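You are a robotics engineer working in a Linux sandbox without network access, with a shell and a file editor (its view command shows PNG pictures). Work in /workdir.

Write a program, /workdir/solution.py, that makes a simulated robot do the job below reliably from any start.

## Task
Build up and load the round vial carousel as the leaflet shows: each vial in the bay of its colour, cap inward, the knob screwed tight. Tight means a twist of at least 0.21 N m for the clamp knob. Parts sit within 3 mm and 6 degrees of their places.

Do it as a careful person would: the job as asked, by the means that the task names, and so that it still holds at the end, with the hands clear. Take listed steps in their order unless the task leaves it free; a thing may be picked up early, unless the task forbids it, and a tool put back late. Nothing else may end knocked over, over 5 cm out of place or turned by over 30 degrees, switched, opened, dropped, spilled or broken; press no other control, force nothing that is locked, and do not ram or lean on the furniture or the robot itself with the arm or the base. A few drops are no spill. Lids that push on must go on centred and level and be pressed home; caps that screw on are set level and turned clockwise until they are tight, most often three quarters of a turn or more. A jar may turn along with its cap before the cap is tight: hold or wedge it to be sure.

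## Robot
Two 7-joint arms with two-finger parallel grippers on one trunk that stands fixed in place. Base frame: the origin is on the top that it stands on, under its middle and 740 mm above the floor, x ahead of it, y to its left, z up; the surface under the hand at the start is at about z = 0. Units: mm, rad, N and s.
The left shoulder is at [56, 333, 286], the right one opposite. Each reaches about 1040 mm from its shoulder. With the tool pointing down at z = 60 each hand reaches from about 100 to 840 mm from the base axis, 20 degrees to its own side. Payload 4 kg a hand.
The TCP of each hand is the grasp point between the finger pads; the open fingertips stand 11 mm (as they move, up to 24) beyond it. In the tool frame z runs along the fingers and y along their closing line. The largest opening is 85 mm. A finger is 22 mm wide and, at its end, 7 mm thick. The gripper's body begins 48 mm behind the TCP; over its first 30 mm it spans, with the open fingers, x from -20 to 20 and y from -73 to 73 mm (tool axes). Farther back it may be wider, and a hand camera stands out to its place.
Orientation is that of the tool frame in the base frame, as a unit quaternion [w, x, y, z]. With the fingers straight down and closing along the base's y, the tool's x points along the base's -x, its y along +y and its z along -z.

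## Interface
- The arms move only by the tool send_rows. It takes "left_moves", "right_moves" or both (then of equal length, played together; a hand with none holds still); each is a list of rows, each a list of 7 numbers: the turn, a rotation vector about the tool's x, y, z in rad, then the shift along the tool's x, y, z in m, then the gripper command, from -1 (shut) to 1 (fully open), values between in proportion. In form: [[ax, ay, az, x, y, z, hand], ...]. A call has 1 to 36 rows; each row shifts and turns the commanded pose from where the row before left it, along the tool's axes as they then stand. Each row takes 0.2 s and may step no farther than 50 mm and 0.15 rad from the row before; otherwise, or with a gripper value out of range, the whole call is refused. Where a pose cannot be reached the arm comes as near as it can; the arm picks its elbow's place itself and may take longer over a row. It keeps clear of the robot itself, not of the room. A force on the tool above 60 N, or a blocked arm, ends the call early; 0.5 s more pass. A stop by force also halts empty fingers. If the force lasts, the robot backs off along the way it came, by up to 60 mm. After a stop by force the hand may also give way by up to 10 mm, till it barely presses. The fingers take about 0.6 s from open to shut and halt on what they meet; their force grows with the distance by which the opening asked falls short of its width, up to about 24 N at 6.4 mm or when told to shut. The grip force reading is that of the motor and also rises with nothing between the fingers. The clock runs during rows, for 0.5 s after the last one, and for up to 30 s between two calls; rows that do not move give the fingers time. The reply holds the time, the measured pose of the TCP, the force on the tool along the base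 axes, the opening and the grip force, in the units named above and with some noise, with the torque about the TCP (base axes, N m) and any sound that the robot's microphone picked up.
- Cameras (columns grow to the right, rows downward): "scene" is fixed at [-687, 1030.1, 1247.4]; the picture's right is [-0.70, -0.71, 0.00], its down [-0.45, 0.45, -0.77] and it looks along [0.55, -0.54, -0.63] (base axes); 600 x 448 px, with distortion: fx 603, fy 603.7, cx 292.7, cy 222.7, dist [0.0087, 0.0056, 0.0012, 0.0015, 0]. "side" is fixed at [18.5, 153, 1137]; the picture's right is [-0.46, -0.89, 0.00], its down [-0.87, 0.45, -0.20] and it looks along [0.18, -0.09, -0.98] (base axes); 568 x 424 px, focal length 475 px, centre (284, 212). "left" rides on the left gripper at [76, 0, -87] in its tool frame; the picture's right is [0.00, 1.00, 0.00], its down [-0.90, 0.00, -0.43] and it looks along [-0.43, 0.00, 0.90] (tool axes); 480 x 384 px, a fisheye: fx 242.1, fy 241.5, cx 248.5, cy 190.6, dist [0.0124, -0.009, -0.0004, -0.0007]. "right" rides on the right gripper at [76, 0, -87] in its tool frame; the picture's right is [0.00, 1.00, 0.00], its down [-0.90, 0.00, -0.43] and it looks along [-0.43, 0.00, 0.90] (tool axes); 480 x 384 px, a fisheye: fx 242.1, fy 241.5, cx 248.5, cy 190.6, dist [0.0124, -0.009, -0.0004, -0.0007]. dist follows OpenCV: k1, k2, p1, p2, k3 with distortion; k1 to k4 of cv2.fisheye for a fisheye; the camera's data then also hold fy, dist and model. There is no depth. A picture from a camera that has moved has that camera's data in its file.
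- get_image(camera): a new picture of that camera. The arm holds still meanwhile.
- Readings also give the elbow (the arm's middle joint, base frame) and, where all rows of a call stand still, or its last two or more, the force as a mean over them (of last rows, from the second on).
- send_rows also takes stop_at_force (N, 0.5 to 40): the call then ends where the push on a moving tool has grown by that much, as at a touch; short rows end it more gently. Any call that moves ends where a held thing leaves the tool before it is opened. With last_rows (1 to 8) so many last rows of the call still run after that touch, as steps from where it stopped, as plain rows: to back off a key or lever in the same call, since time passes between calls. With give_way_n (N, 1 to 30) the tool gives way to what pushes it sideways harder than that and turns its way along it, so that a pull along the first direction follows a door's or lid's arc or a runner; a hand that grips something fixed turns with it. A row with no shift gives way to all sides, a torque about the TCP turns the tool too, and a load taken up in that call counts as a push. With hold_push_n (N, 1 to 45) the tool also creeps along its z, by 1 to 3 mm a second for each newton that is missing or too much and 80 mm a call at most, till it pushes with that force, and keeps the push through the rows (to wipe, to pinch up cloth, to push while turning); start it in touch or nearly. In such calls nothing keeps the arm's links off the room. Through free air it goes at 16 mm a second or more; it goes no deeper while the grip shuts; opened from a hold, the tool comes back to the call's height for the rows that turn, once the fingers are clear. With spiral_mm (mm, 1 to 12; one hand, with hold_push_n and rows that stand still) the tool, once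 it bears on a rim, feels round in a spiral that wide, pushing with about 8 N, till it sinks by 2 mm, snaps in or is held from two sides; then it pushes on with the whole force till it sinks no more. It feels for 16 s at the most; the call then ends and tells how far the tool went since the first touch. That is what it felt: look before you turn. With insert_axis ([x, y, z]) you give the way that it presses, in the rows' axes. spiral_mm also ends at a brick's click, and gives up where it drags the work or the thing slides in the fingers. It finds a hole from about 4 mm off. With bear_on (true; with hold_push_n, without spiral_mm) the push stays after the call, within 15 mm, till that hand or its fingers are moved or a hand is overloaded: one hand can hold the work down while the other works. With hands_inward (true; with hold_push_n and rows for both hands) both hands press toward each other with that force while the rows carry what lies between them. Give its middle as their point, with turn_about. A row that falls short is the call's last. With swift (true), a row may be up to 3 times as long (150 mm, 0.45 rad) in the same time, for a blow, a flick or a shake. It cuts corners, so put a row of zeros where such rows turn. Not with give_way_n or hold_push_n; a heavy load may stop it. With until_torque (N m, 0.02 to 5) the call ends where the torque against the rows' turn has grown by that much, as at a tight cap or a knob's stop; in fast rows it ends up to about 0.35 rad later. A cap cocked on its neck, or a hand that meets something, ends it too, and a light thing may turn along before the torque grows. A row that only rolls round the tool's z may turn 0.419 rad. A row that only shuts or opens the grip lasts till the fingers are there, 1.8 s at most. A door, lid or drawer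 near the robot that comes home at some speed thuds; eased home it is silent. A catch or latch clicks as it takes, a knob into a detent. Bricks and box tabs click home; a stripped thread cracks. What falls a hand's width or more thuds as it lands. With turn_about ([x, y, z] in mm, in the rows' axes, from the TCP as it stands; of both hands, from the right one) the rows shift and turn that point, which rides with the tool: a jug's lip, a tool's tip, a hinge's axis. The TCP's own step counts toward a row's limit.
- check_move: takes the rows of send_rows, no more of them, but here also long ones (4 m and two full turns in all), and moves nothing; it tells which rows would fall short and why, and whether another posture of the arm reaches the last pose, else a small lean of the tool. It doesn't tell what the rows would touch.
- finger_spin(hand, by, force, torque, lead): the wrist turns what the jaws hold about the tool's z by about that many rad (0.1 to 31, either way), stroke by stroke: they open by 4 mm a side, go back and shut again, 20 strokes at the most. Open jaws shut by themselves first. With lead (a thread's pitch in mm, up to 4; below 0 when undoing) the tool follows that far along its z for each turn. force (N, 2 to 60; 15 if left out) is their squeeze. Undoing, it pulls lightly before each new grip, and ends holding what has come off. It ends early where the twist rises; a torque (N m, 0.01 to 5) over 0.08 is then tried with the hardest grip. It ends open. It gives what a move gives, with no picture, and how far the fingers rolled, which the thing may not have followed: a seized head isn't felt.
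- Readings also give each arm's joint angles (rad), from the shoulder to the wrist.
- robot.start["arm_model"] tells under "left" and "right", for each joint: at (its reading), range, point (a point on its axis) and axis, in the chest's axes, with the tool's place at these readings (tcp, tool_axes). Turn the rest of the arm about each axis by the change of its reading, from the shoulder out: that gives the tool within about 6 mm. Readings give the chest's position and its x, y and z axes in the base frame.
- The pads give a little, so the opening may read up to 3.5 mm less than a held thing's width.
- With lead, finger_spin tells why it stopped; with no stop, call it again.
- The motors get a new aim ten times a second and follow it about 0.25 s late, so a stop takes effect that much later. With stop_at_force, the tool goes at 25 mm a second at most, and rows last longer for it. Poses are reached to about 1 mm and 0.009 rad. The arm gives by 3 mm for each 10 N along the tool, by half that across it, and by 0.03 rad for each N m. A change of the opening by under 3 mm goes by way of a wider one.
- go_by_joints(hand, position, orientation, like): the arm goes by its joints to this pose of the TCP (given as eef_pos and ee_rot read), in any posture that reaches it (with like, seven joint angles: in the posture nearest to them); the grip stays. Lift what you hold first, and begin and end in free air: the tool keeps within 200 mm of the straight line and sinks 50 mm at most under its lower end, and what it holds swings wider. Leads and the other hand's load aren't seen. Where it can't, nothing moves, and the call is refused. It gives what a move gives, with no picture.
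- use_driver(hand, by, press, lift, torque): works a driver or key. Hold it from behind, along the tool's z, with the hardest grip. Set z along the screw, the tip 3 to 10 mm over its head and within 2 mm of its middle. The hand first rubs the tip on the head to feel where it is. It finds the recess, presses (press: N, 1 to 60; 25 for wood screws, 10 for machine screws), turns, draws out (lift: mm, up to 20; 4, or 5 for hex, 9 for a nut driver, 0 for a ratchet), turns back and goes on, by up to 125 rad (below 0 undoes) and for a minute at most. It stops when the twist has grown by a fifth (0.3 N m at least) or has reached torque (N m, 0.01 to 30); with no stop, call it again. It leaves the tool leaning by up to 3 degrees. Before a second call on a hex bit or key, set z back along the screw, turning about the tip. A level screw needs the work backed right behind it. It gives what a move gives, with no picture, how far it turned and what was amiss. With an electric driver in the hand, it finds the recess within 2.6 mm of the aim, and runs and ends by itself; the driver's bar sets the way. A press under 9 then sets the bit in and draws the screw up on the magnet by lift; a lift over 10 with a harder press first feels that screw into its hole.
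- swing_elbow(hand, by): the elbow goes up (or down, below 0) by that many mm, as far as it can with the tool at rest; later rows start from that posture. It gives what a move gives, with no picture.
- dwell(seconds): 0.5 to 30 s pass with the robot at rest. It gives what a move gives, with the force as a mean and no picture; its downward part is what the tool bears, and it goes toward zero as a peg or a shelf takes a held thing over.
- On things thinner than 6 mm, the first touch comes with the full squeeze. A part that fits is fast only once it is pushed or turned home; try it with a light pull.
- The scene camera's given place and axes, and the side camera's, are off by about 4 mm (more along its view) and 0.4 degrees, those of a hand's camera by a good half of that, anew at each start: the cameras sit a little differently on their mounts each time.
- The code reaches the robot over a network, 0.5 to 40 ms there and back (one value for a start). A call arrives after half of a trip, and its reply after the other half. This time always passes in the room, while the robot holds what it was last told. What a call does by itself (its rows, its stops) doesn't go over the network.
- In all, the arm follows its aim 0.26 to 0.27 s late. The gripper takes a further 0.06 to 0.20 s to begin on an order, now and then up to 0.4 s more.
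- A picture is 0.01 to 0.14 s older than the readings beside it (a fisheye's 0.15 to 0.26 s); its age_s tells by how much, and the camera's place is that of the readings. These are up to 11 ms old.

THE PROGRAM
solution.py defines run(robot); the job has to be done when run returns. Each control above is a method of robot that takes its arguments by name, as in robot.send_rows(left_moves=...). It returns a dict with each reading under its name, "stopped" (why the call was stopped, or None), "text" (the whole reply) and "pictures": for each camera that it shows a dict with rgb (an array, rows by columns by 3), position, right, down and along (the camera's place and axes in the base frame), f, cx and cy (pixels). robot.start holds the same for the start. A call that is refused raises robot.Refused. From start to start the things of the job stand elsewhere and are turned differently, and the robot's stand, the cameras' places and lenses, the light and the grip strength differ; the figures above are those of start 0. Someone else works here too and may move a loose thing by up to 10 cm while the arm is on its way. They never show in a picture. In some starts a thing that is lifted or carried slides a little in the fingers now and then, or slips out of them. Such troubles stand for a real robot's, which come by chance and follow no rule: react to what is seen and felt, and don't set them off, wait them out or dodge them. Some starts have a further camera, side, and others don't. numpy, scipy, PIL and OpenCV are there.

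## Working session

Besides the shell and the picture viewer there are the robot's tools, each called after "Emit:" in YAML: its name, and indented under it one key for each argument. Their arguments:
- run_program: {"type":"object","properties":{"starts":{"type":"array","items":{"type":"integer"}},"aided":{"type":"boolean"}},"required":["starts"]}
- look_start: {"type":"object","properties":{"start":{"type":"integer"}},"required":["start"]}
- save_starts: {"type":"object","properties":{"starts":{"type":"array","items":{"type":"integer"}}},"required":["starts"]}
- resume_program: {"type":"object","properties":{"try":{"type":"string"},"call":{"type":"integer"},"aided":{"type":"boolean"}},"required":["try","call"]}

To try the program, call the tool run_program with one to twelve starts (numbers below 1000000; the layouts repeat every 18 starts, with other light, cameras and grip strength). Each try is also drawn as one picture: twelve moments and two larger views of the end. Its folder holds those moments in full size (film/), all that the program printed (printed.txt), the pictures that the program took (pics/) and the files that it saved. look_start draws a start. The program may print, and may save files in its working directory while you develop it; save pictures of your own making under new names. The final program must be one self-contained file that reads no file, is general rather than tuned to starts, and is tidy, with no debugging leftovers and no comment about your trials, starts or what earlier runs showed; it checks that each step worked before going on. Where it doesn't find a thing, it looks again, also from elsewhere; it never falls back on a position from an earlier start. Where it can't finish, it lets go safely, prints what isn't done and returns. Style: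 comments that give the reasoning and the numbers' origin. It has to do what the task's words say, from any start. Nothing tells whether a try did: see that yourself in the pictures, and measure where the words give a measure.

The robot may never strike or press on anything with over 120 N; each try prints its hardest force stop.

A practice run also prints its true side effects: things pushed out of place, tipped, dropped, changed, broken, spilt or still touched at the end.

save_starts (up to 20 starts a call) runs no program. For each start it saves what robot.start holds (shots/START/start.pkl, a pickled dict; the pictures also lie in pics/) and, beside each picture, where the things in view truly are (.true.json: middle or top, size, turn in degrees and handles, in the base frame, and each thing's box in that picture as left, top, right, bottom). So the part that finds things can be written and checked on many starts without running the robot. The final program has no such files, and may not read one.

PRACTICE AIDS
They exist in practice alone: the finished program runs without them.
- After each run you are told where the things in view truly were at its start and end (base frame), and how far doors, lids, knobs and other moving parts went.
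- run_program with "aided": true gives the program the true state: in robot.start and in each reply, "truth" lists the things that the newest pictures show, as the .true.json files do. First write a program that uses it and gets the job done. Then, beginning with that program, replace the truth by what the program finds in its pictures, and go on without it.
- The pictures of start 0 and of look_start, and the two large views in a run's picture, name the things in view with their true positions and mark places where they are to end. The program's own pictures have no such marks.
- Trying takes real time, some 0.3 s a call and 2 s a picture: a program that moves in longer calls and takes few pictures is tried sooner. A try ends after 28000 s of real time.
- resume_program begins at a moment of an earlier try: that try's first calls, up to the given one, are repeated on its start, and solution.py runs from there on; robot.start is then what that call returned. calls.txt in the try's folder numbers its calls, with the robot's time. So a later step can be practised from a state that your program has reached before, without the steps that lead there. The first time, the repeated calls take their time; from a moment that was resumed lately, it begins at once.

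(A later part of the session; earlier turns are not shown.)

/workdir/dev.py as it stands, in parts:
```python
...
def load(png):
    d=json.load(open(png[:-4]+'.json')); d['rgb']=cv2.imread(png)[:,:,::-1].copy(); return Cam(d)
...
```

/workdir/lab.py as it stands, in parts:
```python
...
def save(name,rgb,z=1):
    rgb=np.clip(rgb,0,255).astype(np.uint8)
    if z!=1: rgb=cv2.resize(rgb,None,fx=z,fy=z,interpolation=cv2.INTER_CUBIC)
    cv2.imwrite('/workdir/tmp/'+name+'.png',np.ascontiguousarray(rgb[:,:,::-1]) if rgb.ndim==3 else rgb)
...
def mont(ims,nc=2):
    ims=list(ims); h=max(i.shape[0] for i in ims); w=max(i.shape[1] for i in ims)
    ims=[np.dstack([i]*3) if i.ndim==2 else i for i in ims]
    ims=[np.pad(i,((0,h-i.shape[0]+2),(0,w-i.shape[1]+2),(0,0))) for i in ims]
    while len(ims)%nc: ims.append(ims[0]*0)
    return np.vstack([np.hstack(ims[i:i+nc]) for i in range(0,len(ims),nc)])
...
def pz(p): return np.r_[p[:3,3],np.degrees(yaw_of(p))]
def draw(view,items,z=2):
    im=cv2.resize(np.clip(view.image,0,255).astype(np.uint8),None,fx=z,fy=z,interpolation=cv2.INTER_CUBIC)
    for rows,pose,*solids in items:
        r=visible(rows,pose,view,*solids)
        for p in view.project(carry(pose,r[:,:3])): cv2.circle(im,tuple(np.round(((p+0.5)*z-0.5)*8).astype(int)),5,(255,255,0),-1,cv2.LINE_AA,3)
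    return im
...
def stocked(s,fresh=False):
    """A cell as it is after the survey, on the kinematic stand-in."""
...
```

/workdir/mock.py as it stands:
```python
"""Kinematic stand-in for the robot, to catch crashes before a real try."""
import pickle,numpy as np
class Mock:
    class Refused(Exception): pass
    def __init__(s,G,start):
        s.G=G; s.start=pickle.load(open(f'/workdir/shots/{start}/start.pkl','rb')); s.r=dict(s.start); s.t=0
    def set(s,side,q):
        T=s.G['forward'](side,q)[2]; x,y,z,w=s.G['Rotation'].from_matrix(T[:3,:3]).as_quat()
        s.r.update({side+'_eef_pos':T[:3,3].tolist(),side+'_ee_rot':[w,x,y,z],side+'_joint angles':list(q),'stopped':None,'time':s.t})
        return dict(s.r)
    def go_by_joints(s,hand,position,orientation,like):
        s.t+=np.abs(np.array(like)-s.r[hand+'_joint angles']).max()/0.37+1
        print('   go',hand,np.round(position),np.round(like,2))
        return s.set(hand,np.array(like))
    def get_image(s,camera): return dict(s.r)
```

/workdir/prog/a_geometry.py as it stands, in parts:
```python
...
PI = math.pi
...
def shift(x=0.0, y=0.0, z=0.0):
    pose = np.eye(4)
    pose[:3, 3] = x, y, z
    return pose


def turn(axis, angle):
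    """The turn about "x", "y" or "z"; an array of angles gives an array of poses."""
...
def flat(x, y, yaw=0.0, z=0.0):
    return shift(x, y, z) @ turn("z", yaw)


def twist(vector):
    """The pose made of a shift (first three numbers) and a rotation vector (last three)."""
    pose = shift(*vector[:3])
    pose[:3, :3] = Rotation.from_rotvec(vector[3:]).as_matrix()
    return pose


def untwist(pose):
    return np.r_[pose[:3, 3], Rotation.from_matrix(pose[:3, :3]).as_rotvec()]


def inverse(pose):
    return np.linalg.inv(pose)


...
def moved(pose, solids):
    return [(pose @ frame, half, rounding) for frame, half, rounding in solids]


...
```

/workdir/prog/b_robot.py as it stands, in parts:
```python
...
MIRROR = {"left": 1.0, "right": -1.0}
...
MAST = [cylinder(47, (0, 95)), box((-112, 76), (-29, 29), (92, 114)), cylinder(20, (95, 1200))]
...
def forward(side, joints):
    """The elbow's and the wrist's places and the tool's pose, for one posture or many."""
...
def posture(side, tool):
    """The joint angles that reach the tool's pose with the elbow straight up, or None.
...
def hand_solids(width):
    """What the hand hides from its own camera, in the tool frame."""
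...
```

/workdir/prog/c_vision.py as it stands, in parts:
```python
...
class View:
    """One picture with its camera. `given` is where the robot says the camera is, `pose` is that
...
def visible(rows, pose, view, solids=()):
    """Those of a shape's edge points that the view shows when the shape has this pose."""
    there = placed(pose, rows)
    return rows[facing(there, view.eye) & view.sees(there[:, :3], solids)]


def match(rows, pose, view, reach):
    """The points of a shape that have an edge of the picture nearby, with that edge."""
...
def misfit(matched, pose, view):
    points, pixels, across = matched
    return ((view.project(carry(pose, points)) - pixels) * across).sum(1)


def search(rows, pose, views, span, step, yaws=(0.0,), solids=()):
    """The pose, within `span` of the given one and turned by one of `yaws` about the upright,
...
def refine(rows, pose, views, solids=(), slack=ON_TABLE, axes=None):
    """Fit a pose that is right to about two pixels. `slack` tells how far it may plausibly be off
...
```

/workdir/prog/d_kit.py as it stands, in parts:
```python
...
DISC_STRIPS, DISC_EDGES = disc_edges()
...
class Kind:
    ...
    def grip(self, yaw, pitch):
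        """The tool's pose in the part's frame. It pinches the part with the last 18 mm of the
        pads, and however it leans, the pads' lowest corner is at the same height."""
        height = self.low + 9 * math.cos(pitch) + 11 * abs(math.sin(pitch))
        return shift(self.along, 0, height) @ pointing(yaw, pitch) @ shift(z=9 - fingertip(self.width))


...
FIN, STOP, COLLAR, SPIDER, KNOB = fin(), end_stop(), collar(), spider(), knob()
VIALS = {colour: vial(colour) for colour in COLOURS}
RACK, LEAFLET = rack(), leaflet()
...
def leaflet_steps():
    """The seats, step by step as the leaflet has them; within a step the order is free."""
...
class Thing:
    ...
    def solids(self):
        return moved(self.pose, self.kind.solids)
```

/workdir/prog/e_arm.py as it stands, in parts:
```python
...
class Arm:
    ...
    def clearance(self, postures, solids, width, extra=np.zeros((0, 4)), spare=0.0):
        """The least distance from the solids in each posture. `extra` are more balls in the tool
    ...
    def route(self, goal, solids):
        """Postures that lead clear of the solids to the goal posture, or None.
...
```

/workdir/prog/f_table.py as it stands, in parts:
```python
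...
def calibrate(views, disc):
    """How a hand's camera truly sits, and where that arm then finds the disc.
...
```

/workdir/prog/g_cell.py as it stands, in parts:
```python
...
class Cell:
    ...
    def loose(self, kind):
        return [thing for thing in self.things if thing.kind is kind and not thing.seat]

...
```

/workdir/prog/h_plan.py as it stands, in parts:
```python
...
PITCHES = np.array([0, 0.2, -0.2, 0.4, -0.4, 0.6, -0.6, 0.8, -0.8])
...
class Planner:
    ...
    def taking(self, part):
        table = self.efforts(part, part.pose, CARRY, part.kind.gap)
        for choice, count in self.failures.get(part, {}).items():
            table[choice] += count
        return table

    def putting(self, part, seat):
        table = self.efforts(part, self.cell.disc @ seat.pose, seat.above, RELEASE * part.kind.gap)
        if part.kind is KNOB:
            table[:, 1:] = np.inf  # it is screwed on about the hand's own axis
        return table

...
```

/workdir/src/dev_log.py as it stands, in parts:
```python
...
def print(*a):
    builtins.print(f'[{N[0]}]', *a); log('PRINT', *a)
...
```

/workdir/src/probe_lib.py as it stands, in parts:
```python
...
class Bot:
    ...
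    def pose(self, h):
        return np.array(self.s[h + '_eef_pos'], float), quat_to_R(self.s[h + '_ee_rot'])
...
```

Emit:
run_program:
  starts: [0,2]
  aided: true

```text
start 0: the program ran to its end; ended at 353 s after 202 calls; force stops 0; side effects: none; picture: runs/018_start0/film.png
truly, at the start (base frame, mm): bay fin middle [232.0, 361.0, 22.0], turned -91.0 degrees; bay fin middle [266.0, 360.0, 22.0], turned -91.0 degrees; bay fin middle [300.0, 360.0, 22.0], turned -91.0 degrees; bay fin middle [334.0, 360.0, 22.0], turned -91.0 degrees; bay fin middle [368.0, 359.0, 22.0], turned -91.0 degrees; bay fin middle [402.0, 359.0, 22.0], turned -91.0 degrees; bay fin middle [436.0, 358.0, 22.0], turned -91.0 degrees; bay fin middle [470.0, 358.0, 22.0], turned -91.0 degrees; end stop middle [159.0, 86.0, 17.0], turned 151.0 degrees; end stop middle [330.0, 270.0, 17.0], turned 22.0 degrees; end stop middle [583.0, 383.0, 17.0], turned 68.0 degrees; end stop middle [144.0, 258.0, 17.0], turned 120.0 degrees; orange cap vial middle [272.0, -244.0, 27.0], turned 156.0 degrees; purple cap vial middle [179.0, -202.0, 27.0], turned -24.0 degrees; teal cap vial middle [318.0, -264.0, 27.0], turned 156.0 degrees; pink cap vial middle [225.0, -222.0, 27.0], turned -24.0 degrees
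truly, at the end (base frame, mm): bay fin middle [232.0, 361.0, 22.0], turned -91.0 degrees; bay fin middle [266.0, 360.0, 22.0], turned -91.0 degrees; bay fin middle [300.0, 360.0, 22.0], turned -91.0 degrees; bay fin middle [334.0, 360.0, 22.0], turned -91.0 degrees; bay fin middle [368.0, 359.0, 22.0], turned -91.0 degrees; bay fin middle [402.0, 359.0, 22.0], turned -91.0 degrees; bay fin middle [436.0, 358.0, 22.0], turned -91.0 degrees; bay fin middle [470.0, 358.0, 22.0], turned -91.0 degrees; end stop middle [159.0, 86.0, 17.0], turned 151.0 degrees; end stop middle [330.0, 270.0, 17.0], turned 22.0 degrees; end stop middle [583.0, 383.0, 17.0], turned 68.0 degrees; end stop middle [144.0, 258.0, 17.0], turned 120.0 degrees; orange cap vial middle [272.0, -244.0, 27.0], turned 156.0 degrees; purple cap vial middle [179.0, -202.0, 27.0], turned -24.0 degrees; teal cap vial middle [318.0, -264.0, 27.0], turned 156.0 degrees; pink cap vial middle [225.0, -222.0, 27.0], turned -24.0 degrees

start 2: the program ran to its end; ended at 360 s after 200 calls; force stops 0; side effects: none; picture: runs/018_start2/film.png
truly, at the start (base frame, mm): bay fin middle [233.0, 437.0, 22.0], turned -88.0 degrees; bay fin middle [267.0, 439.0, 22.0], turned -88.0 degrees; bay fin middle [301.0, 440.0, 22.0], turned -88.0 degrees; bay fin middle [335.0, 442.0, 22.0], turned -88.0 degrees; bay fin middle [369.0, 443.0, 22.0], turned -88.0 degrees; bay fin middle [403.0, 444.0, 22.0], turned -88.0 degrees; bay fin middle [437.0, 446.0, 22.0], turned -88.0 degrees; bay fin middle [471.0, 447.0, 22.0], turned -88.0 degrees; end stop middle [544.0, 451.0, 17.0], turned -161.0 degrees; end stop middle [398.0, 345.0, 17.0], turned 84.0 degrees; end stop middle [133.0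, 422.0, 17.0], turned -117.0 degrees; end stop middle [495.0, 355.0, 17.0], turned -82.0 degrees; orange cap vial middle [271.0, -145.0, 27.0], turned 161.0 degrees; purple cap vial middle [174.0, -111.0, 27.0], turned -19.0 degrees; teal cap vial middle [318.0, -162.0, 27.0], turned 161.0 degrees; pink cap vial middle [221.0, -128.0, 27.0], turned -19.0 degrees
truly, at the end (base frame, mm): bay fin middle [233.0, 437.0, 22.0], turned -88.0 degrees; bay fin middle [267.0, 439.0, 22.0], turned -88.0 degrees; bay fin middle [301.0, 440.0, 22.0], turned -88.0 degrees; bay fin middle [335.0, 442.0, 22.0], turned -88.0 degrees; bay fin middle [369.0, 443.0, 22.0], turned -88.0 degrees; bay fin middle [403.0, 444.0, 22.0], turned -88.0 degrees; bay fin middle [437.0, 446.0, 22.0], turned -88.0 degrees; bay fin middle [471.0, 447.0, 22.0], turned -88.0 degrees; end stop middle [544.0, 451.0, 17.0], turned -161.0 degrees; end stop middle [398.0, 345.0, 17.0], turned 84.0 degrees; end stop middle [133.0, 422.0, 17.0], turned -117.0 degrees; end stop middle [495.0, 355.0, 17.0], turned -82.0 degrees; orange cap vial middle [271.0, -145.0, 27.0], turned 161.0 degrees; purple cap vial middle [174.0, -111.0, 27.0], turned -19.0 degrees; teal cap vial middle [318.0, -162.0, 27.0], turned 161.0 degrees; pink cap vial middle [221.0, -128.0, 27.0], turned -19.0 degrees
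```

```bash
cd /workdir && cat > t10.py <<'EOF'
from lab import *
for s in (0,2):
    out,views,disc=pickle.load(open(f'runs/018_start{s}/noise.pkl','rb'))
    for k in range(0,len(out),8):
        E=np.array([np.r_[o[4][:3,3]-o[3][:3,3],1000*untwist(o[4]@inverse(o[3]))[3:]] for o in out[k:k+8]])
        print(out[k][:3],'mean',E.mean(0),'sd',E.std(0))
    if s==0:
        for k in (8,16,24):
            for o in out[k:k+8]: print('  ',o[0],o[3][:3,3],o[4][:3,3]-o[3][:3,3])
EOF
python3 t10.py
```

```text
(0, 1, {}) mean [ 0.1   0.2  -0.2   1.92 -3.51  3.32] sd [0. 0. 0. 0. 0. 0.]
(0.05, 1, {}) mean [ 0.11  0.2  -0.2   1.92 -3.51  3.32] sd [0.03 0.02 0.02 0.   0.   0.  ]
(0.2, 1, {}) mean [-0.38 -0.52 -0.13  1.92 -3.51  3.32] sd [0.45 0.5  0.72 0.   0.   0.  ]
(0.5, 1, {}) mean [ 0.16 -0.   -0.02  1.7  -3.63  3.32] sd [0.42 0.12 0.39 0.58 0.32 0.  ]
(1, 1, {}) mean [ 0.22  0.2   0.23  1.92 -3.51  3.32] sd [0.28 0.5  0.54 0.   0.   0.  ]
(2, 1, {}) mean [-0.11 -0.2   0.27  1.92 -3.51  3.32] sd [0.51 0.53 0.77 0.   0.   0.  ]
(5, 1, {}) mean [ 0.91 -0.27 -0.09  1.7  -3.63  3.32] sd [0.92 0.36 0.64 0.58 0.32 0.  ]
(15, 1, {}) mean [ 0.94 -0.31 -0.83  1.68 -3.07  3.66] sd [0.48 0.94 0.71 1.14 1.21 0.9 ]
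(0.1, 10, {}) mean [-0.03  0.22 -0.15  1.92 -3.51  3.32] sd [0.47 0.35 0.47 0.   0.   0.  ]
(0.5, 6, {}) mean [-0.19  0.08  0.3   1.92 -3.51  3.32] sd [0.43 0.28 0.52 0.   0.   0.  ]
(1.5, 6, {}) mean [-0.01 -0.05 -0.23  1.82 -3.85  3.32] sd [0.72 0.75 0.3  0.26 0.9  0.  ]
(0.5, 6, {'stop_at_force': 10}) mean [ 0.07 -0.01 -0.    1.92 -3.51  3.32] sd [0.47 0.29 0.41 0.   0.   0.  ]
(0.3, 1, {'stop_at_force': 10}) mean [ 0.29 -0.04 -0.43  1.92 -3.51  3.32] sd [0.26 0.36 0.36 0.   0.   0.  ]
(0.5, 3, {'give_way_n': 10}) mean [-0.21 -0.38 -0.12  1.92 -3.51  3.32] sd [0.29 0.17 0.23 0.   0.   0.  ]
   0.05 [350.96  61.99 149.97] [ 0.14  0.21 -0.17]
   0.05 [351.  62. 150.] [ 0.1  0.2 -0.2]
   0.05 [351.04  62.   149.98] [ 0.06  0.2  -0.18]
   0.05 [351.  62. 150.] [ 0.1  0.2 -0.2]
   0.05 [350.95  61.98 150.  ] [ 0.15  0.22 -0.2 ]
   0.05 [351.  62. 150.] [ 0.1  0.2 -0.2]
   0.05 [350.99  62.04 150.03] [ 0.11  0.16 -0.23]
   0.05 [351.  62. 150.] [ 0.1  0.2 -0.2]
   0.2 [350.84  61.89 149.99] [ 0.26  0.31 -0.19]
   0.2 [351.  62. 150.] [ 0.1  0.2 -0.2]
   0.2 [350.84  62.08 150.08] [-0.54 -0.78 -0.28]
   0.2 [351.  62. 150.] [-0.7 -0.6  0.9]
   0.2 [351.17  61.91 149.97] [-0.87 -0.61  0.93]
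   0.2 [351.  62. 150.] [-0.7 -0.6 -0.4]
   0.2 [351.18  62.06 150.06] [-0.78 -0.76 -0.26]
   0.2 [351.  62. 150.] [ 0.2 -1.3 -1.5]
   0.5 [350.85  61.52 150.05] [-0.15 -0.12 -0.25]
   0.5 [351.  62. 150.] [ 0.4  0.2 -0.1]
   0.5 [351.04  61.56 149.76] [1.06 0.04 0.04]
   0.5 [351.  62. 150.] [ 0.1  0.  -0.4]
   0.5 [350.96  61.5  149.95] [-0.46 -0.2   0.85]
   0.5 [351.  62. 150.] [ 0.2  0.1 -0.4]
   0.5 [351.09  62.03 149.51] [ 0.01 -0.03  0.29]
   0.5 [351.  62. 150.] [ 0.1  0.  -0.2]
(0, 1, {}) mean [-0.39  0.3   0.1   1.92 -3.51  6.04] sd [0.03 0.   0.   0.   0.   0.  ]
(0.05, 1, {}) mean [-0.39  0.3   0.1   1.92 -3.51  6.04] sd [0.03 0.02 0.02 0.   0.   0.  ]
(0.2, 1, {}) mean [-0.04 -0.2   0.15  1.92 -3.51  6.04] sd [0.29 0.51 0.09 0.   0.   0.  ]
(0.5, 1, {}) mean [-0.07 -0.32 -0.01  1.92 -3.51  2.44] sd [0.41 0.25 0.37 0.   0.   3.59]
(1, 1, {}) mean [-0.25  0.1  -0.08  1.92 -3.51 -1.15] sd [0.49 0.24 0.29 0.   0.   0.  ]
(2, 1, {}) mean [ 0.09  0.03  0.12  1.9  -2.95 -1.59] sd [0.29 0.36 0.44 0.44 1.   0.76]
(5, 1, {}) mean [-0.13 -0.08 -0.16  1.9  -2.95 -1.37] sd [0.16 0.32 0.32 0.78 0.76 0.58]
(15, 1, {}) mean [ 0.18 -0.16  0.12  0.68 -3.33 -1.37] sd [0.24 0.35 0.37 0.6  1.26 0.58]
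(0.1, 10, {}) mean [-0.18 -0.17  0.2   1.92 -3.51 -1.15] sd [0.32 0.29 0.29 0.   0.   0.  ]
(0.5, 6, {}) mean [-0.12 -0.02 -0.04  2.14 -3.39 -1.15] sd [0.28 0.27 0.33 0.58 0.32 0.  ]
(1.5, 6, {}) mean [-0.18 -0.04  0.15  1.8  -3.29 -1.37] sd [0.19 0.24 0.25 0.32 0.58 0.58]
(0.5, 6, {'stop_at_force': 10}) mean [-0.22 -0.    0.02  1.92 -3.51 -1.15] sd [0.43 0.31 0.31 0.   0.   0.  ]
(0.3, 1, {'stop_at_force': 10}) mean [-0.64  0.29  0.09  1.92 -3.51 -1.15] sd [0.11 0.12 0.32 0.   0.   0.  ]
(0.5, 3, {'give_way_n': 10}) mean [-0.13  0.01  0.22  1.92 -3.51 -1.37] sd [0.24 0.27 0.24 0.   0.   0.58]
```

```bash
cd /workdir && cat > t11.py <<'EOF'
from lab import *
np.set_printoptions(precision=2)
for s in (0,2):
    out,views,disc=pickle.load(open(f'runs/018_start{s}/noise.pkl','rb'))
    if s==0: print({k:v for k,v in views[0][1].items() if k!='rgb'})
    for side in MIRROR:
        W=[v for v in views if v[0]==side]; V=[View(p,blocks=moved(t,hand_solids(w))) for _,p,t,w,_,_ in W]
        mount,d=calibrate(V,disc)
        print(s,side,len(V),'mount',untwist(mount)*[1,1,1,1e3,1e3,1e3],'disc',pz(d))
        M=[]
        for v,w in zip(V,W):
            p,_=search(DISC_EDGES,d,[v],4,0.8,np.linspace(-.02,.02,5))
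            p,share,n=refine(DISC_EDGES,p,[v],slack=(3,3,3,.02,.02,.05))
            p2,share2,n=refine(DISC_EDGES,p,[v],slack=(3,3,3,.02,.02,.05))
            M.append(match(visible(DISC_STRIPS,p2,v),p2,v,1.25))
            print('   ',pz(w[2]).round(),untwist(inverse(d)@p2)*[1,1,1,1e3,1e3,1e3],round(share2,2),n,'rms',round(np.sqrt(np.median(misfit(M[-1],p2,v)**2)),2))
EOF
python3 t11.py
```

```text
{'position': array([276.4,  62.5, 217.2]), 'right': array([-0.,  1., -0.]), 'down': array([0.9 , 0.  , 0.43]), 'along': array([ 0.43, -0.  , -0.9 ]), 'f': 242.1, 'cx': 248.5, 'cy': 190.6, 'fy': 241.5, 'dist': array([ 0.01, -0.01, -0.  , -0.  ]), 'model': 'fisheye', 'age_s': 0.243}
0 left 20 mount [-1.06 -4.01  1.79 -3.73  0.66 -3.71] disc [352.09  62.54   0.    -0.02]
    [351.  62. 130. 180.] [-0.38 -0.96  0.26  0.34 -2.95  0.24] 0.99 603 rms 0.25
    [ 351.   62.  130. -134.] [ 0.09  0.04  0.46  3.64 -0.59  0.09] 0.99 568 rms 0.21
    [351.  62. 130. -89.] [ 0.   -0.03  0.14  1.15  0.37 -0.29] 0.99 608 rms 0.23
    [351.  61. 130. -42.] [ 0.32 -0.26  0.05 -2.13  0.7   0.05] 0.99 576 rms 0.25
    [351.  62. 130.  -2.] [-0.21 -0.6   0.01 -2.71 -0.35  1.78] 0.99 602 rms 0.25
    [351.  62. 130.  48.] [ 0.2   0.23  0.22 -3.17 -3.84  1.31] 0.99 572 rms 0.24
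    [351.  62. 130.  88.] [ 0.05  0.02  0.36 -1.8  -4.29 -0.59] 0.99 599 rms 0.23
    [ 411.  122.  130. -180.] [ 0.08 -0.04 -0.15  2.61 -3.73  0.67] 1.0 577 rms 0.23
    [411. 122. 130. -89.] [ 0.15  0.13 -0.04 -0.4   0.96  0.59] 0.99 574 rms 0.21
    [412. 122. 130.  -2.] [ 0.37 -0.09  0.18 -2.4  -1.79  1.04] 0.96 490 rms 0.27
    [271.   2. 130. 180.] [-0.4   0.13  0.94  2.97 -2.71  0.53] 0.99 416 rms 0.3
    [271.   2. 130. -88.] [-0.32 -0.04  0.09  1.34  0.76  1.76] 0.97 478 rms 0.31
    [271.   2. 130.  -2.] [-0.01 -0.31  0.05 -3.1   0.85  0.36] 0.99 552 rms 0.23
    [ 351.   62.  200. -180.] [ 0.08  0.18  0.48  1.79 -3.65  0.69] 0.98 697 rms 0.35
    [ 351.   62.  200. -134.] [ 0.18 -0.22  0.3   2.54 -0.72 -0.64] 0.97 714 rms 0.32
    [351.  62. 200. -89.] [ 0.17 -0.06  0.13  1.28  0.24 -0.68] 0.94 677 rms 0.25
    [351.  61. 200. -42.] [ 0.28 -0.25  0.15 -0.25  0.11  4.57] 0.95 709 rms 0.33
    [351.  62. 200.  -3.] [-0.18 -0.22 -0.08 -2.66 -0.73 -1.01] 0.97 687 rms 0.32
    [352.  62. 200.  48.] [ 0.29  0.16  0.15 -3.33 -2.78 -0.78] 0.94 701 rms 0.32
    [351.  62. 200.  88.] [-0.01  0.47  0.31 -2.15 -3.89 -0.76] 0.94 688 rms 0.29
0 right 20 mount [ 2.38 -2.54  2.26 -4.33  1.23  2.91] disc [353.39  63.06   0.    -0.01]
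    [351.  62. 130. 180.] [-0.12  1.52 -0.3   3.11 -5.07  0.81] 1.0 593 rms 0.21
    [351.  62. 130. 134.] [-0.06 -0.02 -0.01 -0.49 -4.4   0.08] 0.99 555 rms 0.11
    [351.  62. 130.  88.] [ 0.2  -0.27 -0.   -3.64 -2.94 -0.2 ] 0.98 596 rms 0.21
    [351.  62. 130.  43.] [-0.11  0.1   0.01 -2.51 -0.53  0.98] 0.98 569 rms 0.12
    [351.  62. 130.   2.] [ 0.09 -0.02  0.04 -1.16  1.36  0.81] 0.99 601 rms 0.2
    [351.  62. 130. -48.] [-0.48  0.13 -0.29  0.87  0.9   0.75] 0.99 564 rms 0.11
    [351.  62. 130. -88.] [-0.29 -0.03 -0.14  2.85 -0.65  1.59] 0.99 598 rms 0.18
    [411. 122. 130. 180.] [ 0.29 -0.01 -0.23  1.53 -5.39 -0.16] 0.99 555 rms 0.17
    [411. 122. 130.  89.] [ 0.22  0.35  0.14 -3.15 -2.98  0.43] 0.95 462 rms 0.2
    [411. 122. 130.   2.] [ 0.13 -0.06 -0.16 -1.04 -0.64 -1.36] 0.96 476 rms 0.18
    [271.   3. 130. 180.] [ 0.05 -0.32  0.57  1.23 -3.17 -1.2 ] 0.96 411 rms 0.17
    [271.   2. 130.  88.] [ 0.2  -0.09 -0.07 -2.44 -3.3  -0.05] 0.99 586 rms 0.17
    [271.   2. 130.   3.] [ 0.04  0.02 -0.41 -2.74  1.94  0.7 ] 0.99 529 rms 0.17
    [351.  62. 200. 180.] [ 0.22 -0.29  0.23  1.06 -4.96 -0.39] 0.98 681 rms 0.22
    [351.  62. 200. 134.] [ 0.12 -0.21 -0.14 -1.58 -4.22 -0.34] 0.98 690 rms 0.12
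    [351.  62. 200.  88.] [ 0.25 -0.09 -0.26 -2.87 -2.99  0.78] 0.94 673 rms 0.19
    [351.  62. 200.  42.] [ 0.04  0.45  0.04 -2.32 -1.09 -0.38] 0.96 696 rms 0.13
    [351.  62. 200.   3.] [-0.   -0.04 -0.17 -1.17  1.23  1.38] 0.96 692 rms 0.19
    [351.  62. 200. -48.] [-0.05 -0.18 -0.41  0.84  0.29  0.8 ] 0.94 708 rms 0.13
    [351.  62. 200. -89.] [-0.11  0.35 -0.06  2.97 -1.4  -3.94] 0.94 683 rms 0.21
2 left 20 mount [-0.52  0.7   0.29  1.39  4.2   0.91] disc [352.78 163.96   0.    -0.04]
    [354. 161. 130. 180.] [ 0.    0.11 -0.15  3.72 -4.66 -0.5 ] 1.0 590 rms 0.18
    [ 354.  161.  130. -134.] [-0.01  0.18 -0.02  4.61 -0.85 -0.34] 0.99 531 rms 0.12
    [354. 161. 130. -88.] [-0.04  0.02 -0.04  3.64 -0.26 -0.16] 0.99 586 rms 0.19
    [354. 161. 130. -43.] [-0.23 -0.02 -0.04  1.39  1.42  0.36] 0.98 535 rms 0.13
    [354. 162. 130.  -2.] [-0.06 -0.06 -0.22 -0.24  1.01  1.13] 0.98 593 rms 0.19
    [354. 161. 130.  48.] [-0.08 -0.12 -0.38 -0.73 -2.19  0.13] 0.99 550 rms 0.12
    [354. 161. 130.  88.] [ 0.11 -0.11 -0.28 -0.71 -3.49  0.02] 0.98 588 rms 0.19
    [ 414.  221.  130. -180.] [ 0.19 -0.08 -0.37  3.69 -5.18  1.15] 0.99 548 rms 0.17
    [414. 221. 130. -89.] [ 0.06  0.1  -0.31  3.21  0.67  0.73] 0.99 553 rms 0.16
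    [414. 221. 130.  -2.] [ 0.08 -0.13 -0.19  0.06 -0.79  0.68] 0.95 455 rms 0.2
    [ 274.  100.  129. -180.] [-0.02 -0.01  0.68  3.31 -3.8   0.28] 0.97 412 rms 0.19
    [274. 101. 130. -88.] [ 0.2  -0.13  0.24  4.79  0.26  1.1 ] 0.92 452 rms 0.19
    [274. 101. 130.  -3.] [-0.03  0.11 -0.2  -0.65  1.69  1.37] 0.99 559 rms 0.16
    [ 354.  161.  200. -180.] [ 0.18  0.07 -0.15  2.3  -5.29  0.12] 0.98 679 rms 0.19
    [ 354.  161.  200. -134.] [ 0.04 -0.04 -0.21  4.18 -2.17 -0.61] 0.98 696 rms 0.17
    [354. 161. 200. -88.] [ 0.1   0.3  -0.11  3.53 -0.63 -0.17] 0.94 674 rms 0.19
    [354. 161. 200. -42.] [ 0.09 -0.02 -0.08  1.6   0.46  0.24] 0.95 682 rms 0.18
    [354. 161. 200.  -2.] [ 0.08  0.3  -0.36  0.28  0.19  0.48] 0.94 687 rms 0.23
    [354. 161. 200.  48.] [-0.02 -0.07 -0.25 -1.31 -1.96 -0.33] 0.93 688 rms 0.18
    [354. 161. 200.  88.] [ 0.18  0.25 -0.27 -1.27 -3.74 -0.49] 0.94 685 rms 0.21
2 right 20 mount [-2.54  0.3   2.15  3.76  3.55 -2.57] disc [351.1  163.61   0.     0.05]
    [354. 161. 129. 180.] [ 0.02  0.01  0.68  3.41 -1.31 -0.41] 0.98 576 rms 0.33
    [354. 161. 129. 134.] [-0.23  0.35  0.49  2.61 -3.25  0.37] 0.99 560 rms 0.38
    [354. 161. 130.  89.] [ 0.06  0.26  0.07  2.65 -3.56  0.27] 0.96 581 rms 0.4
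    [354. 161. 130.  43.] [-0.1   0.34  0.19  0.58 -2.32  0.37] 0.97 533 rms 0.37
    [354. 161. 130.   2.] [ 0.04  0.13  0.31  0.42 -2.58 -1.39] 0.98 583 rms 0.39
    [354. 161. 129. -48.] [ 0.27 -0.25  0.75  2.52 -0.87  0.58] 0.97 522 rms 0.35
    [354. 161. 130. -88.] [-0.04 -0.19  0.53  2.23 -0.96  0.53] 0.97 582 rms 0.37
    [414. 221. 131. 180.] [-0.01  0.23  0.39  2.19 -2.54  0.12] 0.98 565 rms 0.34
    [414. 221. 130.  89.] [ 0.55  0.31 -0.05  2.51 -3.13 -0.15] 0.91 470 rms 0.47
    [414. 221. 130.   2.] [ 0.65  0.05  0.2   1.23 -1.94  0.37] 0.93 415 rms 0.43
    [274. 101. 130. 180.] [-0.42 -0.39  0.67  3.48 -1.51 -2.  ] 0.92 412 rms 0.38
    [274. 101. 130.  88.] [ 0.18  0.13  0.39  2.94 -3.67  0.29] 0.98 576 rms 0.36
    [274. 101. 130.   2.] [ 0.12  0.01  0.41  1.76 -0.7   0.06] 0.98 534 rms 0.31
    [354. 161. 200. 180.] [-0.24 -0.15  0.65  2.26 -2.38 -0.36] 0.92 683 rms 0.51
    [355. 161. 200. 134.] [ 0.24  0.3   0.7   1.77 -2.42 -0.47] 0.92 713 rms 0.48
    [354. 161. 200.  88.] [ 0.35  0.15  0.41  0.06 -2.71 -0.43] 0.89 673 rms 0.48
    [354. 161. 200.  42.] [ 0.09  0.16  0.36  0.53 -1.6   0.08] 0.92 699 rms 0.48
    [354. 161. 200.   2.] [ 0.53  0.11  0.5   1.12 -3.23  0.32] 0.94 657 rms 0.49
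    [354. 161. 200. -48.] [ 0.34 -0.03  0.58  3.38 -1.9   0.14] 0.93 683 rms 0.48
    [354. 161. 200. -88.] [ 0.24 -0.09  0.72  2.51 -0.88  0.43] 0.89 679 rms 0.51
```

```bash
cd /workdir && cat > t12.py <<'EOF'
from lab import *
np.set_printoptions(precision=2)
S=[1,1,1,1e3,1e3,1e3]
def cal(V,disc,edges,free_disc,prior=0.8,f=False):
    mount,d=calibrate(V,disc)
    P=[refine(DISC_EDGES,search(DISC_EDGES,d,[v],4,0.8,np.linspace(-.02,.02,5))[0],[v],slack=(3,3,3,.02,.02,.05))[0] for v in V]
    M=[match(visible(edges,p,v),p,v,1.25) for p,v in zip(P,V)]
    sc=np.r_[2.5,2.5,2.5,.005,.005,.005,3,3,2*free_disc,.005*free_disc,.005*free_disc,.02]; F=V[0].focal.copy()
    def mis(c):
        m=twist(c[:6]*sc[:6]); p=d@twist(c[6:12]*sc[6:])
        for v in V: v.pose=v.given@m; v.focal=F*(1+0.003*c[12]*f)
        return np.concatenate([misfit(x,p,v) for x,v in zip(M,V)]+[prior*c[:6],0.3*c[6:]])
    r=least_squares(mis,np.zeros(13),loss='soft_l1',f_scale=0.3); e=mis(r.x)
    for v in V: v.focal=F
    return f"{r.x[:6]*sc[:6]*S} disc {(d@twist(r.x[6:12]*sc[6:]))[:3,3]} tilt {r.x[9:11]*sc[9:11]*1e3} f {r.x[12]*.003:.4f} med {np.median(np.abs(e)):.3f}"
for s in (0,2):
    out,views,disc=pickle.load(open(f'runs/018_start{s}/noise.pkl','rb')); sh=pickle.load(open(f'runs/017_start{s}/shots.pkl','rb'))
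    for side in MIRROR:
        W=[v for v in views if v[0]==side][1:]; V=[View(p,blocks=moved(t,hand_solids(w))) for _,p,t,w,_,_ in W]
        print(s,side,'run17',untwist([x for x in sh if x['side']==side][-1]['mount'])*S)
        print('   strips fixed',cal(V,disc,DISC_STRIPS,0))
        print('   strips free ',cal(V,disc,DISC_STRIPS,1))
        print('   all free    ',cal(V,disc,DISC_EDGES,1))
        print('   strips f    ',cal(V,disc,DISC_STRIPS,1,f=True))
        for idx in ((0,2,4),(1,3,5),(12,14,16)): print('   3 views     ',cal([V[i] for i in idx],disc,DISC_STRIPS,1))
EOF
python3 t12.py
```

```text
0 left run17 [-1.   -4.73  1.49 -7.07 -0.19 -1.98]
   strips fixed [-1.06 -4.08  1.82 -3.92  0.63 -3.67] disc [352.12  62.55   0.  ] tilt [0. 0.] f 0.0000 med 0.280
   strips free  [-1.04 -3.07 -0.3  -3.94  0.57 -3.67] disc [352.12  62.56   2.34] tilt [ 0.26 -0.19] f 0.0000 med 0.279
   all free     [-0.71 -2.52 -0.88 -3.27 -1.   -3.72] disc [352.16  62.54   3.18] tilt [-0.31 -1.44] f 0.0000 med 0.236
   strips f     [-1.04 -2.93 -0.25 -4.09  0.57 -3.68] disc [352.12  62.56   2.74] tilt [ 0.36 -0.22] f -0.0017 med 0.278
   3 views      [-0.37 -3.4   0.39 -4.71 -2.53 -0.53] disc [352.12  62.59   1.73] tilt [0.31 2.64] f 0.0000 med 0.228
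   3 views      [-0.44 -2.92  0.22 -1.28 -3.09 -0.75] disc [352.1   62.48   1.69] tilt [ 1.19 -2.57] f 0.0000 med 0.220
   3 views      [-0.32 -2.12  0.29  1.28 -2.91 -0.53] disc [352.12  62.44   1.52] tilt [-1.44  0.  ] f 0.0000 med 0.295
0 right run17 [ 2.06 -2.84  1.85 -2.96  3.34 -0.04]
   strips fixed [ 2.39 -2.55  2.27 -4.27  1.23  2.85] disc [353.4   63.06   0.  ] tilt [0. 0.] f 0.0000 med 0.205
   strips free  [ 2.37 -1.65  0.39 -4.27  1.34  2.89] disc [353.44  63.04   2.08] tilt [-0.67 -1.25] f 0.0000 med 0.203
   all free     [ 2.5  -1.76  1.3  -2.91  0.68  2.25] disc [353.43  63.06   1.03] tilt [-0.33 -1.42] f 0.0000 med 0.194
   strips f     [ 2.36 -1.7   0.32 -4.17  1.36  2.92] disc [353.44  63.04   1.92] tilt [-0.68 -1.24] f 0.0009 med 0.204
   3 views      [ 2.43 -1.18 -0.4  -3.59  0.97 -0.05] disc [353.15  63.18   2.88] tilt [ 0.57 -0.07] f 0.0000 med 0.112
   3 views      [ 2.01 -0.83  0.08 -0.89  2.64  0.13] disc [353.47  62.98   2.4 ] tilt [ 0.09 -3.27] f 0.0000 med 0.232
   3 views      [ 2.06 -0.45  0.48 -0.06  3.4   0.31] disc [353.58  63.03   2.33] tilt [ 1.28 -0.48] f 0.0000 med 0.210
2 left run17 [-0.67  0.53  0.03  0.32  5.7   0.9 ]
   strips fixed [-0.55  0.64  0.28  1.16  4.36  0.9 ] disc [352.8  163.96   0.  ] tilt [0. 0.] f 0.0000 med 0.193
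   strips free  [-0.52  1.15 -0.84  1.06  4.24  0.83] disc [352.82 163.99   1.23] tilt [ 1.19 -0.63] f 0.0000 med 0.189
   all free     [-0.35  3.   -4.15  2.2   3.46  0.81] disc [352.83 164.     4.82] tilt [ 1.58 -1.33] f 0.0000 med 0.175
   strips f     [-0.53  1.21 -0.72  0.93  4.29  0.85] disc [352.82 163.99   1.42] tilt [ 1.22 -0.64] f -0.0013 med 0.190
   3 views      [-0.09  0.36  0.28  0.29  1.92  0.65] disc [352.7  164.    -0.28] tilt [ 1.17 -0.29] f 0.0000 med 0.123
   3 views      [-0.25  0.68  0.16  1.33  2.73  0.8 ] disc [352.8  164.    -0.16] tilt [ 2.25 -1.78] f 0.0000 med 0.187
   3 views      [-0.35  0.61  0.34  1.37  3.84  1.22] disc [352.86 164.19  -0.47] tilt [ 1.58 -1.55] f 0.0000 med 0.197
2 right run17 [-2.06 -0.46  1.8   0.79 -0.25  0.07]
   strips fixed [-2.45  0.3   2.2   3.69  2.99 -2.43] disc [351.09 163.63   0.  ] tilt [0. 0.] f 0.0000 med 0.402
   strips free  [-2.42 -0.57  4.05  3.76  2.86 -2.34] disc [351.14 163.67  -2.07] tilt [ 1.   -1.69] f 0.0000 med 0.405
   all free     [-2.4  -3.64 10.88  3.87  3.06 -2.58] disc [351.2  163.69  -9.22] tilt [ 1.68 -2.28] f 0.0000 med 0.298
   strips f     [-2.43 -0.63  4.72  3.3   2.9  -2.44] disc [351.15 163.67  -1.97] tilt [ 0.99 -1.83] f -0.0034 med 0.403
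   3 views      [-2.07  0.33  0.69 -0.05  1.25  1.15] disc [350.96 163.78   1.5 ] tilt [ 3.1  -0.87] f 0.0000 med 0.339
   3 views      [-2.12  1.04  0.6   3.82  0.71  0.61] disc [351.05 163.62   1.68] tilt [-1.42 -2.05] f 0.0000 med 0.348
   3 views      [-1.84  1.48  0.96  5.85  0.15  0.29] disc [351.35 163.56   0.91] tilt [ 0.69 -2.65] f 0.0000 med 0.445
```

```bash
cd /workdir && cat >> lab.py <<'EOF'
def shots(run,s):
    d=f'/workdir/runs/{run:03d}_start{s}'; sh=pickle.load(open(d+'/shots.pkl','rb'))
    F=sorted([f for f in glob.glob(d+'/pics/*.png') if not os.path.basename(f).startswith('000')],key=lambda f:int(os.path.basename(f).split('_')[0]))
    for x,f in zip(sh,F): x['file']=f
    return {x['n']:x for x in sh}
def shotview(x,mount=None):
    d=json.load(open(x['file'][:-4]+'.json')); d['rgb']=cv2.imread(x['file'])[:,:,::-1].copy()
    v=View(d,x['mount'] if mount is None else mount,x['table'],moved(x['tool'],hand_solids(x['width']))); v.age=d.get('age_s'); v.rgb=d['rgb']; return v
EOF
cat > t13.py <<'EOF'
from lab import *
S=np.array([1,1,1,1e3,1e3,1e3]); sh=shots(17,0)
M={'left':twist(np.array([-1.06,-4.08,1.82,-3.92,0.63,-3.67])/S),'right':twist(np.array([2.39,-2.55,2.27,-4.27,1.23,2.85])/S)}
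L=open('runs/017_start0/log.txt').read().split('\n'); n=0; ims=[]
for l in L:
    if l.startswith('   #'): prev=l if 'get_image' not in l else prev; n=int(l.split()[0][1:])
    if 'see_disc' in l and n<366:
        v=np.array(l.split('[')[1].strip(']').split(),float); d=flat(v[0],v[1],np.radians(v[3])); x=sh[n]; V=shotview(x,M[x['side']])
        p,share,c=refine(DISC_STRIPS,search(DISC_EDGES,d,[V],4,0.5,np.linspace(-.02,.02,9))[0],[V],slack=(3,3,3,.005,.005,.05))
        print(n,x['side'][0],prev.split()[2][:4],V.age,x['load'],v,pz(p),round(share,2),c,round(pz(x['tool'])[3]))
        if n in (309,315): ims.append(draw(V,[(DISC_EDGES,d)]))
save('a',mont(ims))
EOF
python3 t13.py
```

```text
55 l go_b 0.232 fin [351.8  62.7   0.   -0.1] [352.02  62.51  -0.16   0.01] 0.99 188 -180
64 l send 0.223 None [350.9  63.3   0.   -0.2] [351.08  63.28   0.4   -0.06] 1.0 192 180
80 l go_b 0.232 fin [351.8  63.1   0.   -0.1] [351.73  63.     0.04  -0.03] 1.0 188 90
90 l send 0.251 None [352.3  64.5   0.    1. ] [352.42  64.34   1.54   1.08] 0.99 192 90
106 l go_b 0.24 fin [352.8  63.3   0.    1. ] [352.91  63.49  -1.02   1.07] 0.99 190 -179
115 l send 0.238 None [351.1  63.9   0.    1.1] [351.33  64.08   1.58   1.08] 1.0 192 -179
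130 l go_b 0.241 fin [353.   63.6   0.    1. ] [352.86  63.28  -0.45   1.08] 0.97 188 91
139 l send 0.235 None [353.   63.7   0.    0.9] [352.86  63.59   0.37   1.07] 0.98 192 91
161 r go_b 0.228 fin [354.7  63.7   0.    1.1] [353.81  63.53  -0.29   0.92] 0.98 190 1
169 r send 0.252 fin [355.4  63.9   0.    1.2] [354.57  63.68  -0.02   0.98] 0.99 188 1
177 r send 0.227 fin [354.6  63.4   0.    1.4] [353.89  63.09   0.06   1.23] 1.0 188 1
180 r send 0.253 fin [354.8  63.7   0.    1.4] [354.01  63.34   0.06   1.21] 1.0 188 1
188 r send 0.245 fin [354.8  63.6   0.    1.9] [354.04  63.26   0.54   1.7 ] 0.99 186 2
216 r go_b 0.244 fin [354.5  62.5   0.    1.3] [353.65  62.28   0.22   1.11] 0.97 182 2
226 r send 0.241 None [354.9  64.6   0.    1.8] [353.64  63.99   1.29   1.41] 0.97 192 1
238 r go_b 0.233 fin [354.   64.3   0.    1.7] [353.97  66.5   -0.36   1.65] 0.83 108 92
248 r send 0.236 None [352.7  62.3   0.    1.4] [352.2   61.9    0.95   1.23] 0.7 125 92
261 r go_b 0.249 fin [353.9  62.2   0.    1.3] [353.38  62.09  -0.71   1.18] 0.9 184 1
271 r send 0.251 None [354.4  61.6   0.    3.1] [353.71  61.06   0.47   2.87] 0.96 192 2
285 r go_b 0.236 fin [354.7  63.1   0.    3.1] [352.93  62.46  -2.12   2.55] 0.61 124 93
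295 r send 0.247 None [354.   62.5   0.    3.4] [353.38  64.63  -0.74   3.17] 0.65 155 93
308 r go_b 0.255 end stop [355.1  59.2   0.    3.3] [354.91  60.31  -0.51   3.11] 0.78 190 -87
316 r send 0.248 None [353.1  61.8   0.    3.3] [354.31  62.56   1.62   3.02] 0.76 212 -87
330 r go_b 0.254 end stop [352.9  62.6   0.    3.3] [353.97  62.58   0.19   3.2 ] 0.74 184 -177
340 r send 0.239 None [352.9  63.3   0.    3.8] [353.26  61.93   1.79   4.05] 0.74 205 -177
356 r go_b 0.228 end stop [354.9  61.9   0.    3.6] [354.41  61.83   1.03   3.46] 0.64 215 4
365 r send 0.25 None [354.1  60.1   0.    3.6] [354.17  61.91   2.27   3.41] 0.65 233 3Traceback (most recent call last):
  File "/workdir/t13.py", line 12, in <module>
    save('a',mont(ims))
             ~~~~^^^^^
  File "/workdir/lab.py", line 11, in mont
    ims=list(ims); h=max(i.shape[0] for i in ims); w=max(i.shape[1] for i in ims)
                     ~~~^^^^^^^^^^^^^^^^^^^^^^^^^
ValueError: max() iterable argument is empty
```

```bash
cd /workdir && cat > t14.py <<'EOF'
from lab import *
S=np.array([1,1,1,1e3,1e3,1e3]); sh=shots(17,0)
M={'left':twist(np.array([-1.06,-4.08,1.82,-3.92,0.63,-3.67])/S),'right':twist(np.array([2.39,-2.55,2.27,-4.27,1.23,2.85])/S)}
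st=pickle.load(open('runs/017_start0/states.pkl','rb')); seats=sum(leaflet_steps(),[]); ims=[]
for n,d in ((308,flat(355.1,59.2,np.radians(3.3))),(356,flat(354.9,61.9,np.radians(3.6)))):
    x=sh[n]; V=shotview(x); s=st[max(k for k in st if k<=n)]
    sol=[q for _,_,k in s['things'] if k is not None for q in moved(d@seats[k].pose,seats[k].kind.solids)]+moved(x['tool']@x['held'],STOP.solids)
    ims.append(draw(V,[(DISC_EDGES,d,sol)]))
save('a',mont(ims))
EOF
python3 t14.py
```

```text
(no output)
```

View /workdir/tmp/a.png

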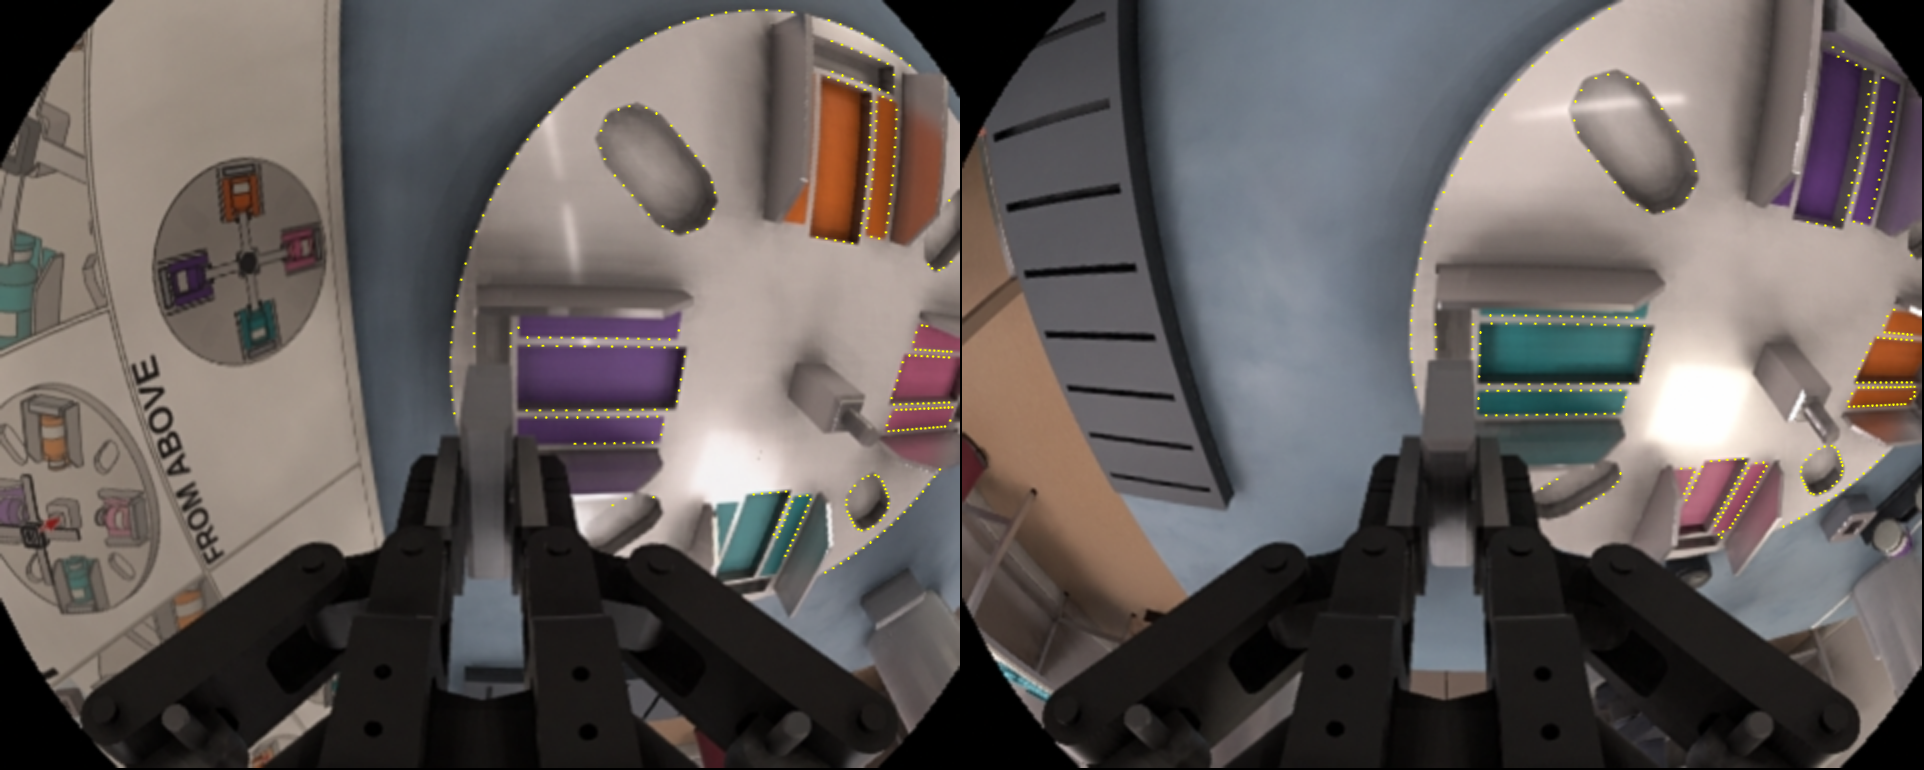

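```bash
cd /workdir && cat > t15.py <<'EOF'
from lab import *
st=pickle.load(open('runs/017_start2/states.pkl','rb')); s=st[409]; seats=sum(leaflet_steps(),[])
c=stocked(2); K={k.name:k for k in [FIN,STOP,COLLAR,SPIDER,KNOB,RACK,LEAFLET,*VIALS.values()]}
c.disc=s['disc']; c.fixed=s['fixed']; c.things=[Thing(K[n],p,None if k is None else seats[k]) for n,p,k in s['things']]
arm,o=c.arms; part=c.loose(STOP)[0]; print(pz(part.pose)); P=Planner(c); np.set_printoptions(precision=1)
print(P.taking(part).reshape(2,-1)); seat=[x for x in seats if x.name=='end stop at the pink bay'][0]; print(P.putting(part,seat).reshape(2,-1))
for p,t in ((5,PI),(3,0)):
    g=STOP.grip(0,PITCHES[p]); q=posture('right',shift(z=66)@part.pose@g); arm.readings.update(c.robot.set('right',q)); arm.load=part; arm.held=inverse(g); arm.readings['right_width']=12
    goal=posture('right',shift(z=45)@c.disc@seat.pose@turn('z',t)@g); w=arm.route(goal,c.solids()+o.solids(o.joints)); np.set_printoptions(precision=2)
    for a,b in zip([q]+w,w):
        Q=np.linspace(a,b,20); print(a,'->',b,forward('right',b)[2][:3,3],'other',arm.clearance(Q,o.solids(o.joints),12).min(),'mast',arm.clearance(Q,MAST,12).min())
    print()
EOF
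python3 t15.py
```

```text
[133.62 423.65   0.   152.96]
[[inf inf inf inf inf inf inf inf inf inf 0.6 inf inf 0.6 0.8 inf inf 0.8]
 [inf inf inf inf inf inf inf inf inf inf inf inf inf inf 1.1 inf inf inf]]
[[0.  0.  0.2 0.2 0.2 0.2 0.4 0.4 0.4 0.5 inf 0.6 0.6 inf inf inf 1.1 inf]
 [inf inf inf 0.2 0.3 inf inf 0.4 0.9 inf inf 0.6 inf inf inf 0.8 inf inf]]
[ 1.23  1.26 -0.    0.48 -0.61  1.36 -1.58] -> [ 1.23  1.23 -0.    0.36 -0.6   1.48 -1.67] [141.32 419.72 165.27] other 12.700918103539095 mast 83.01610499803883
[ 1.23  1.23 -0.    0.36 -0.6   1.48 -1.67] -> [ 1.    0.55 -0.    2.16  1.46 -0.38  2.3 ] [225.84 139.38 105.37] other 12.700918103539095 mast 83.54942416317658
numpy/linalg/_linalg.py:2431: RuntimeWarning: invalid value encountered in det
  r = _umath_linalg.det(a, signature=signature)
Traceback (most recent call last):
  File "/workdir/t15.py", line 8, in <module>
    g=STOP.grip(0,PITCHES[p]); q=posture('right',shift(z=66)@part.pose@g); arm.readings.update(c.robot.set('right',q)); arm.load=part; arm.held=inverse(g); arm.readings['right_width']=12
                                                                                               ~~~~~~~~~~~^^^^^^^^^^^
  File "/workdir/mock.py", line 8, in set
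    T=s.G['forward'](side,q)[2]; x,y,z,w=s.G['Rotation'].from_matrix(T[:3,:3]).as_quat()
                                         ~~~~~~~~~~~~~~~~~~~~~~~~~~~^^^^^^^^^^
  File "scipy/spatial/transform/_rotation.pyx", line 1159, in scipy.spatial.transform._rotation.Rotation.from_matrix
numpy.linalg.LinAlgError: SVD did not converge
```

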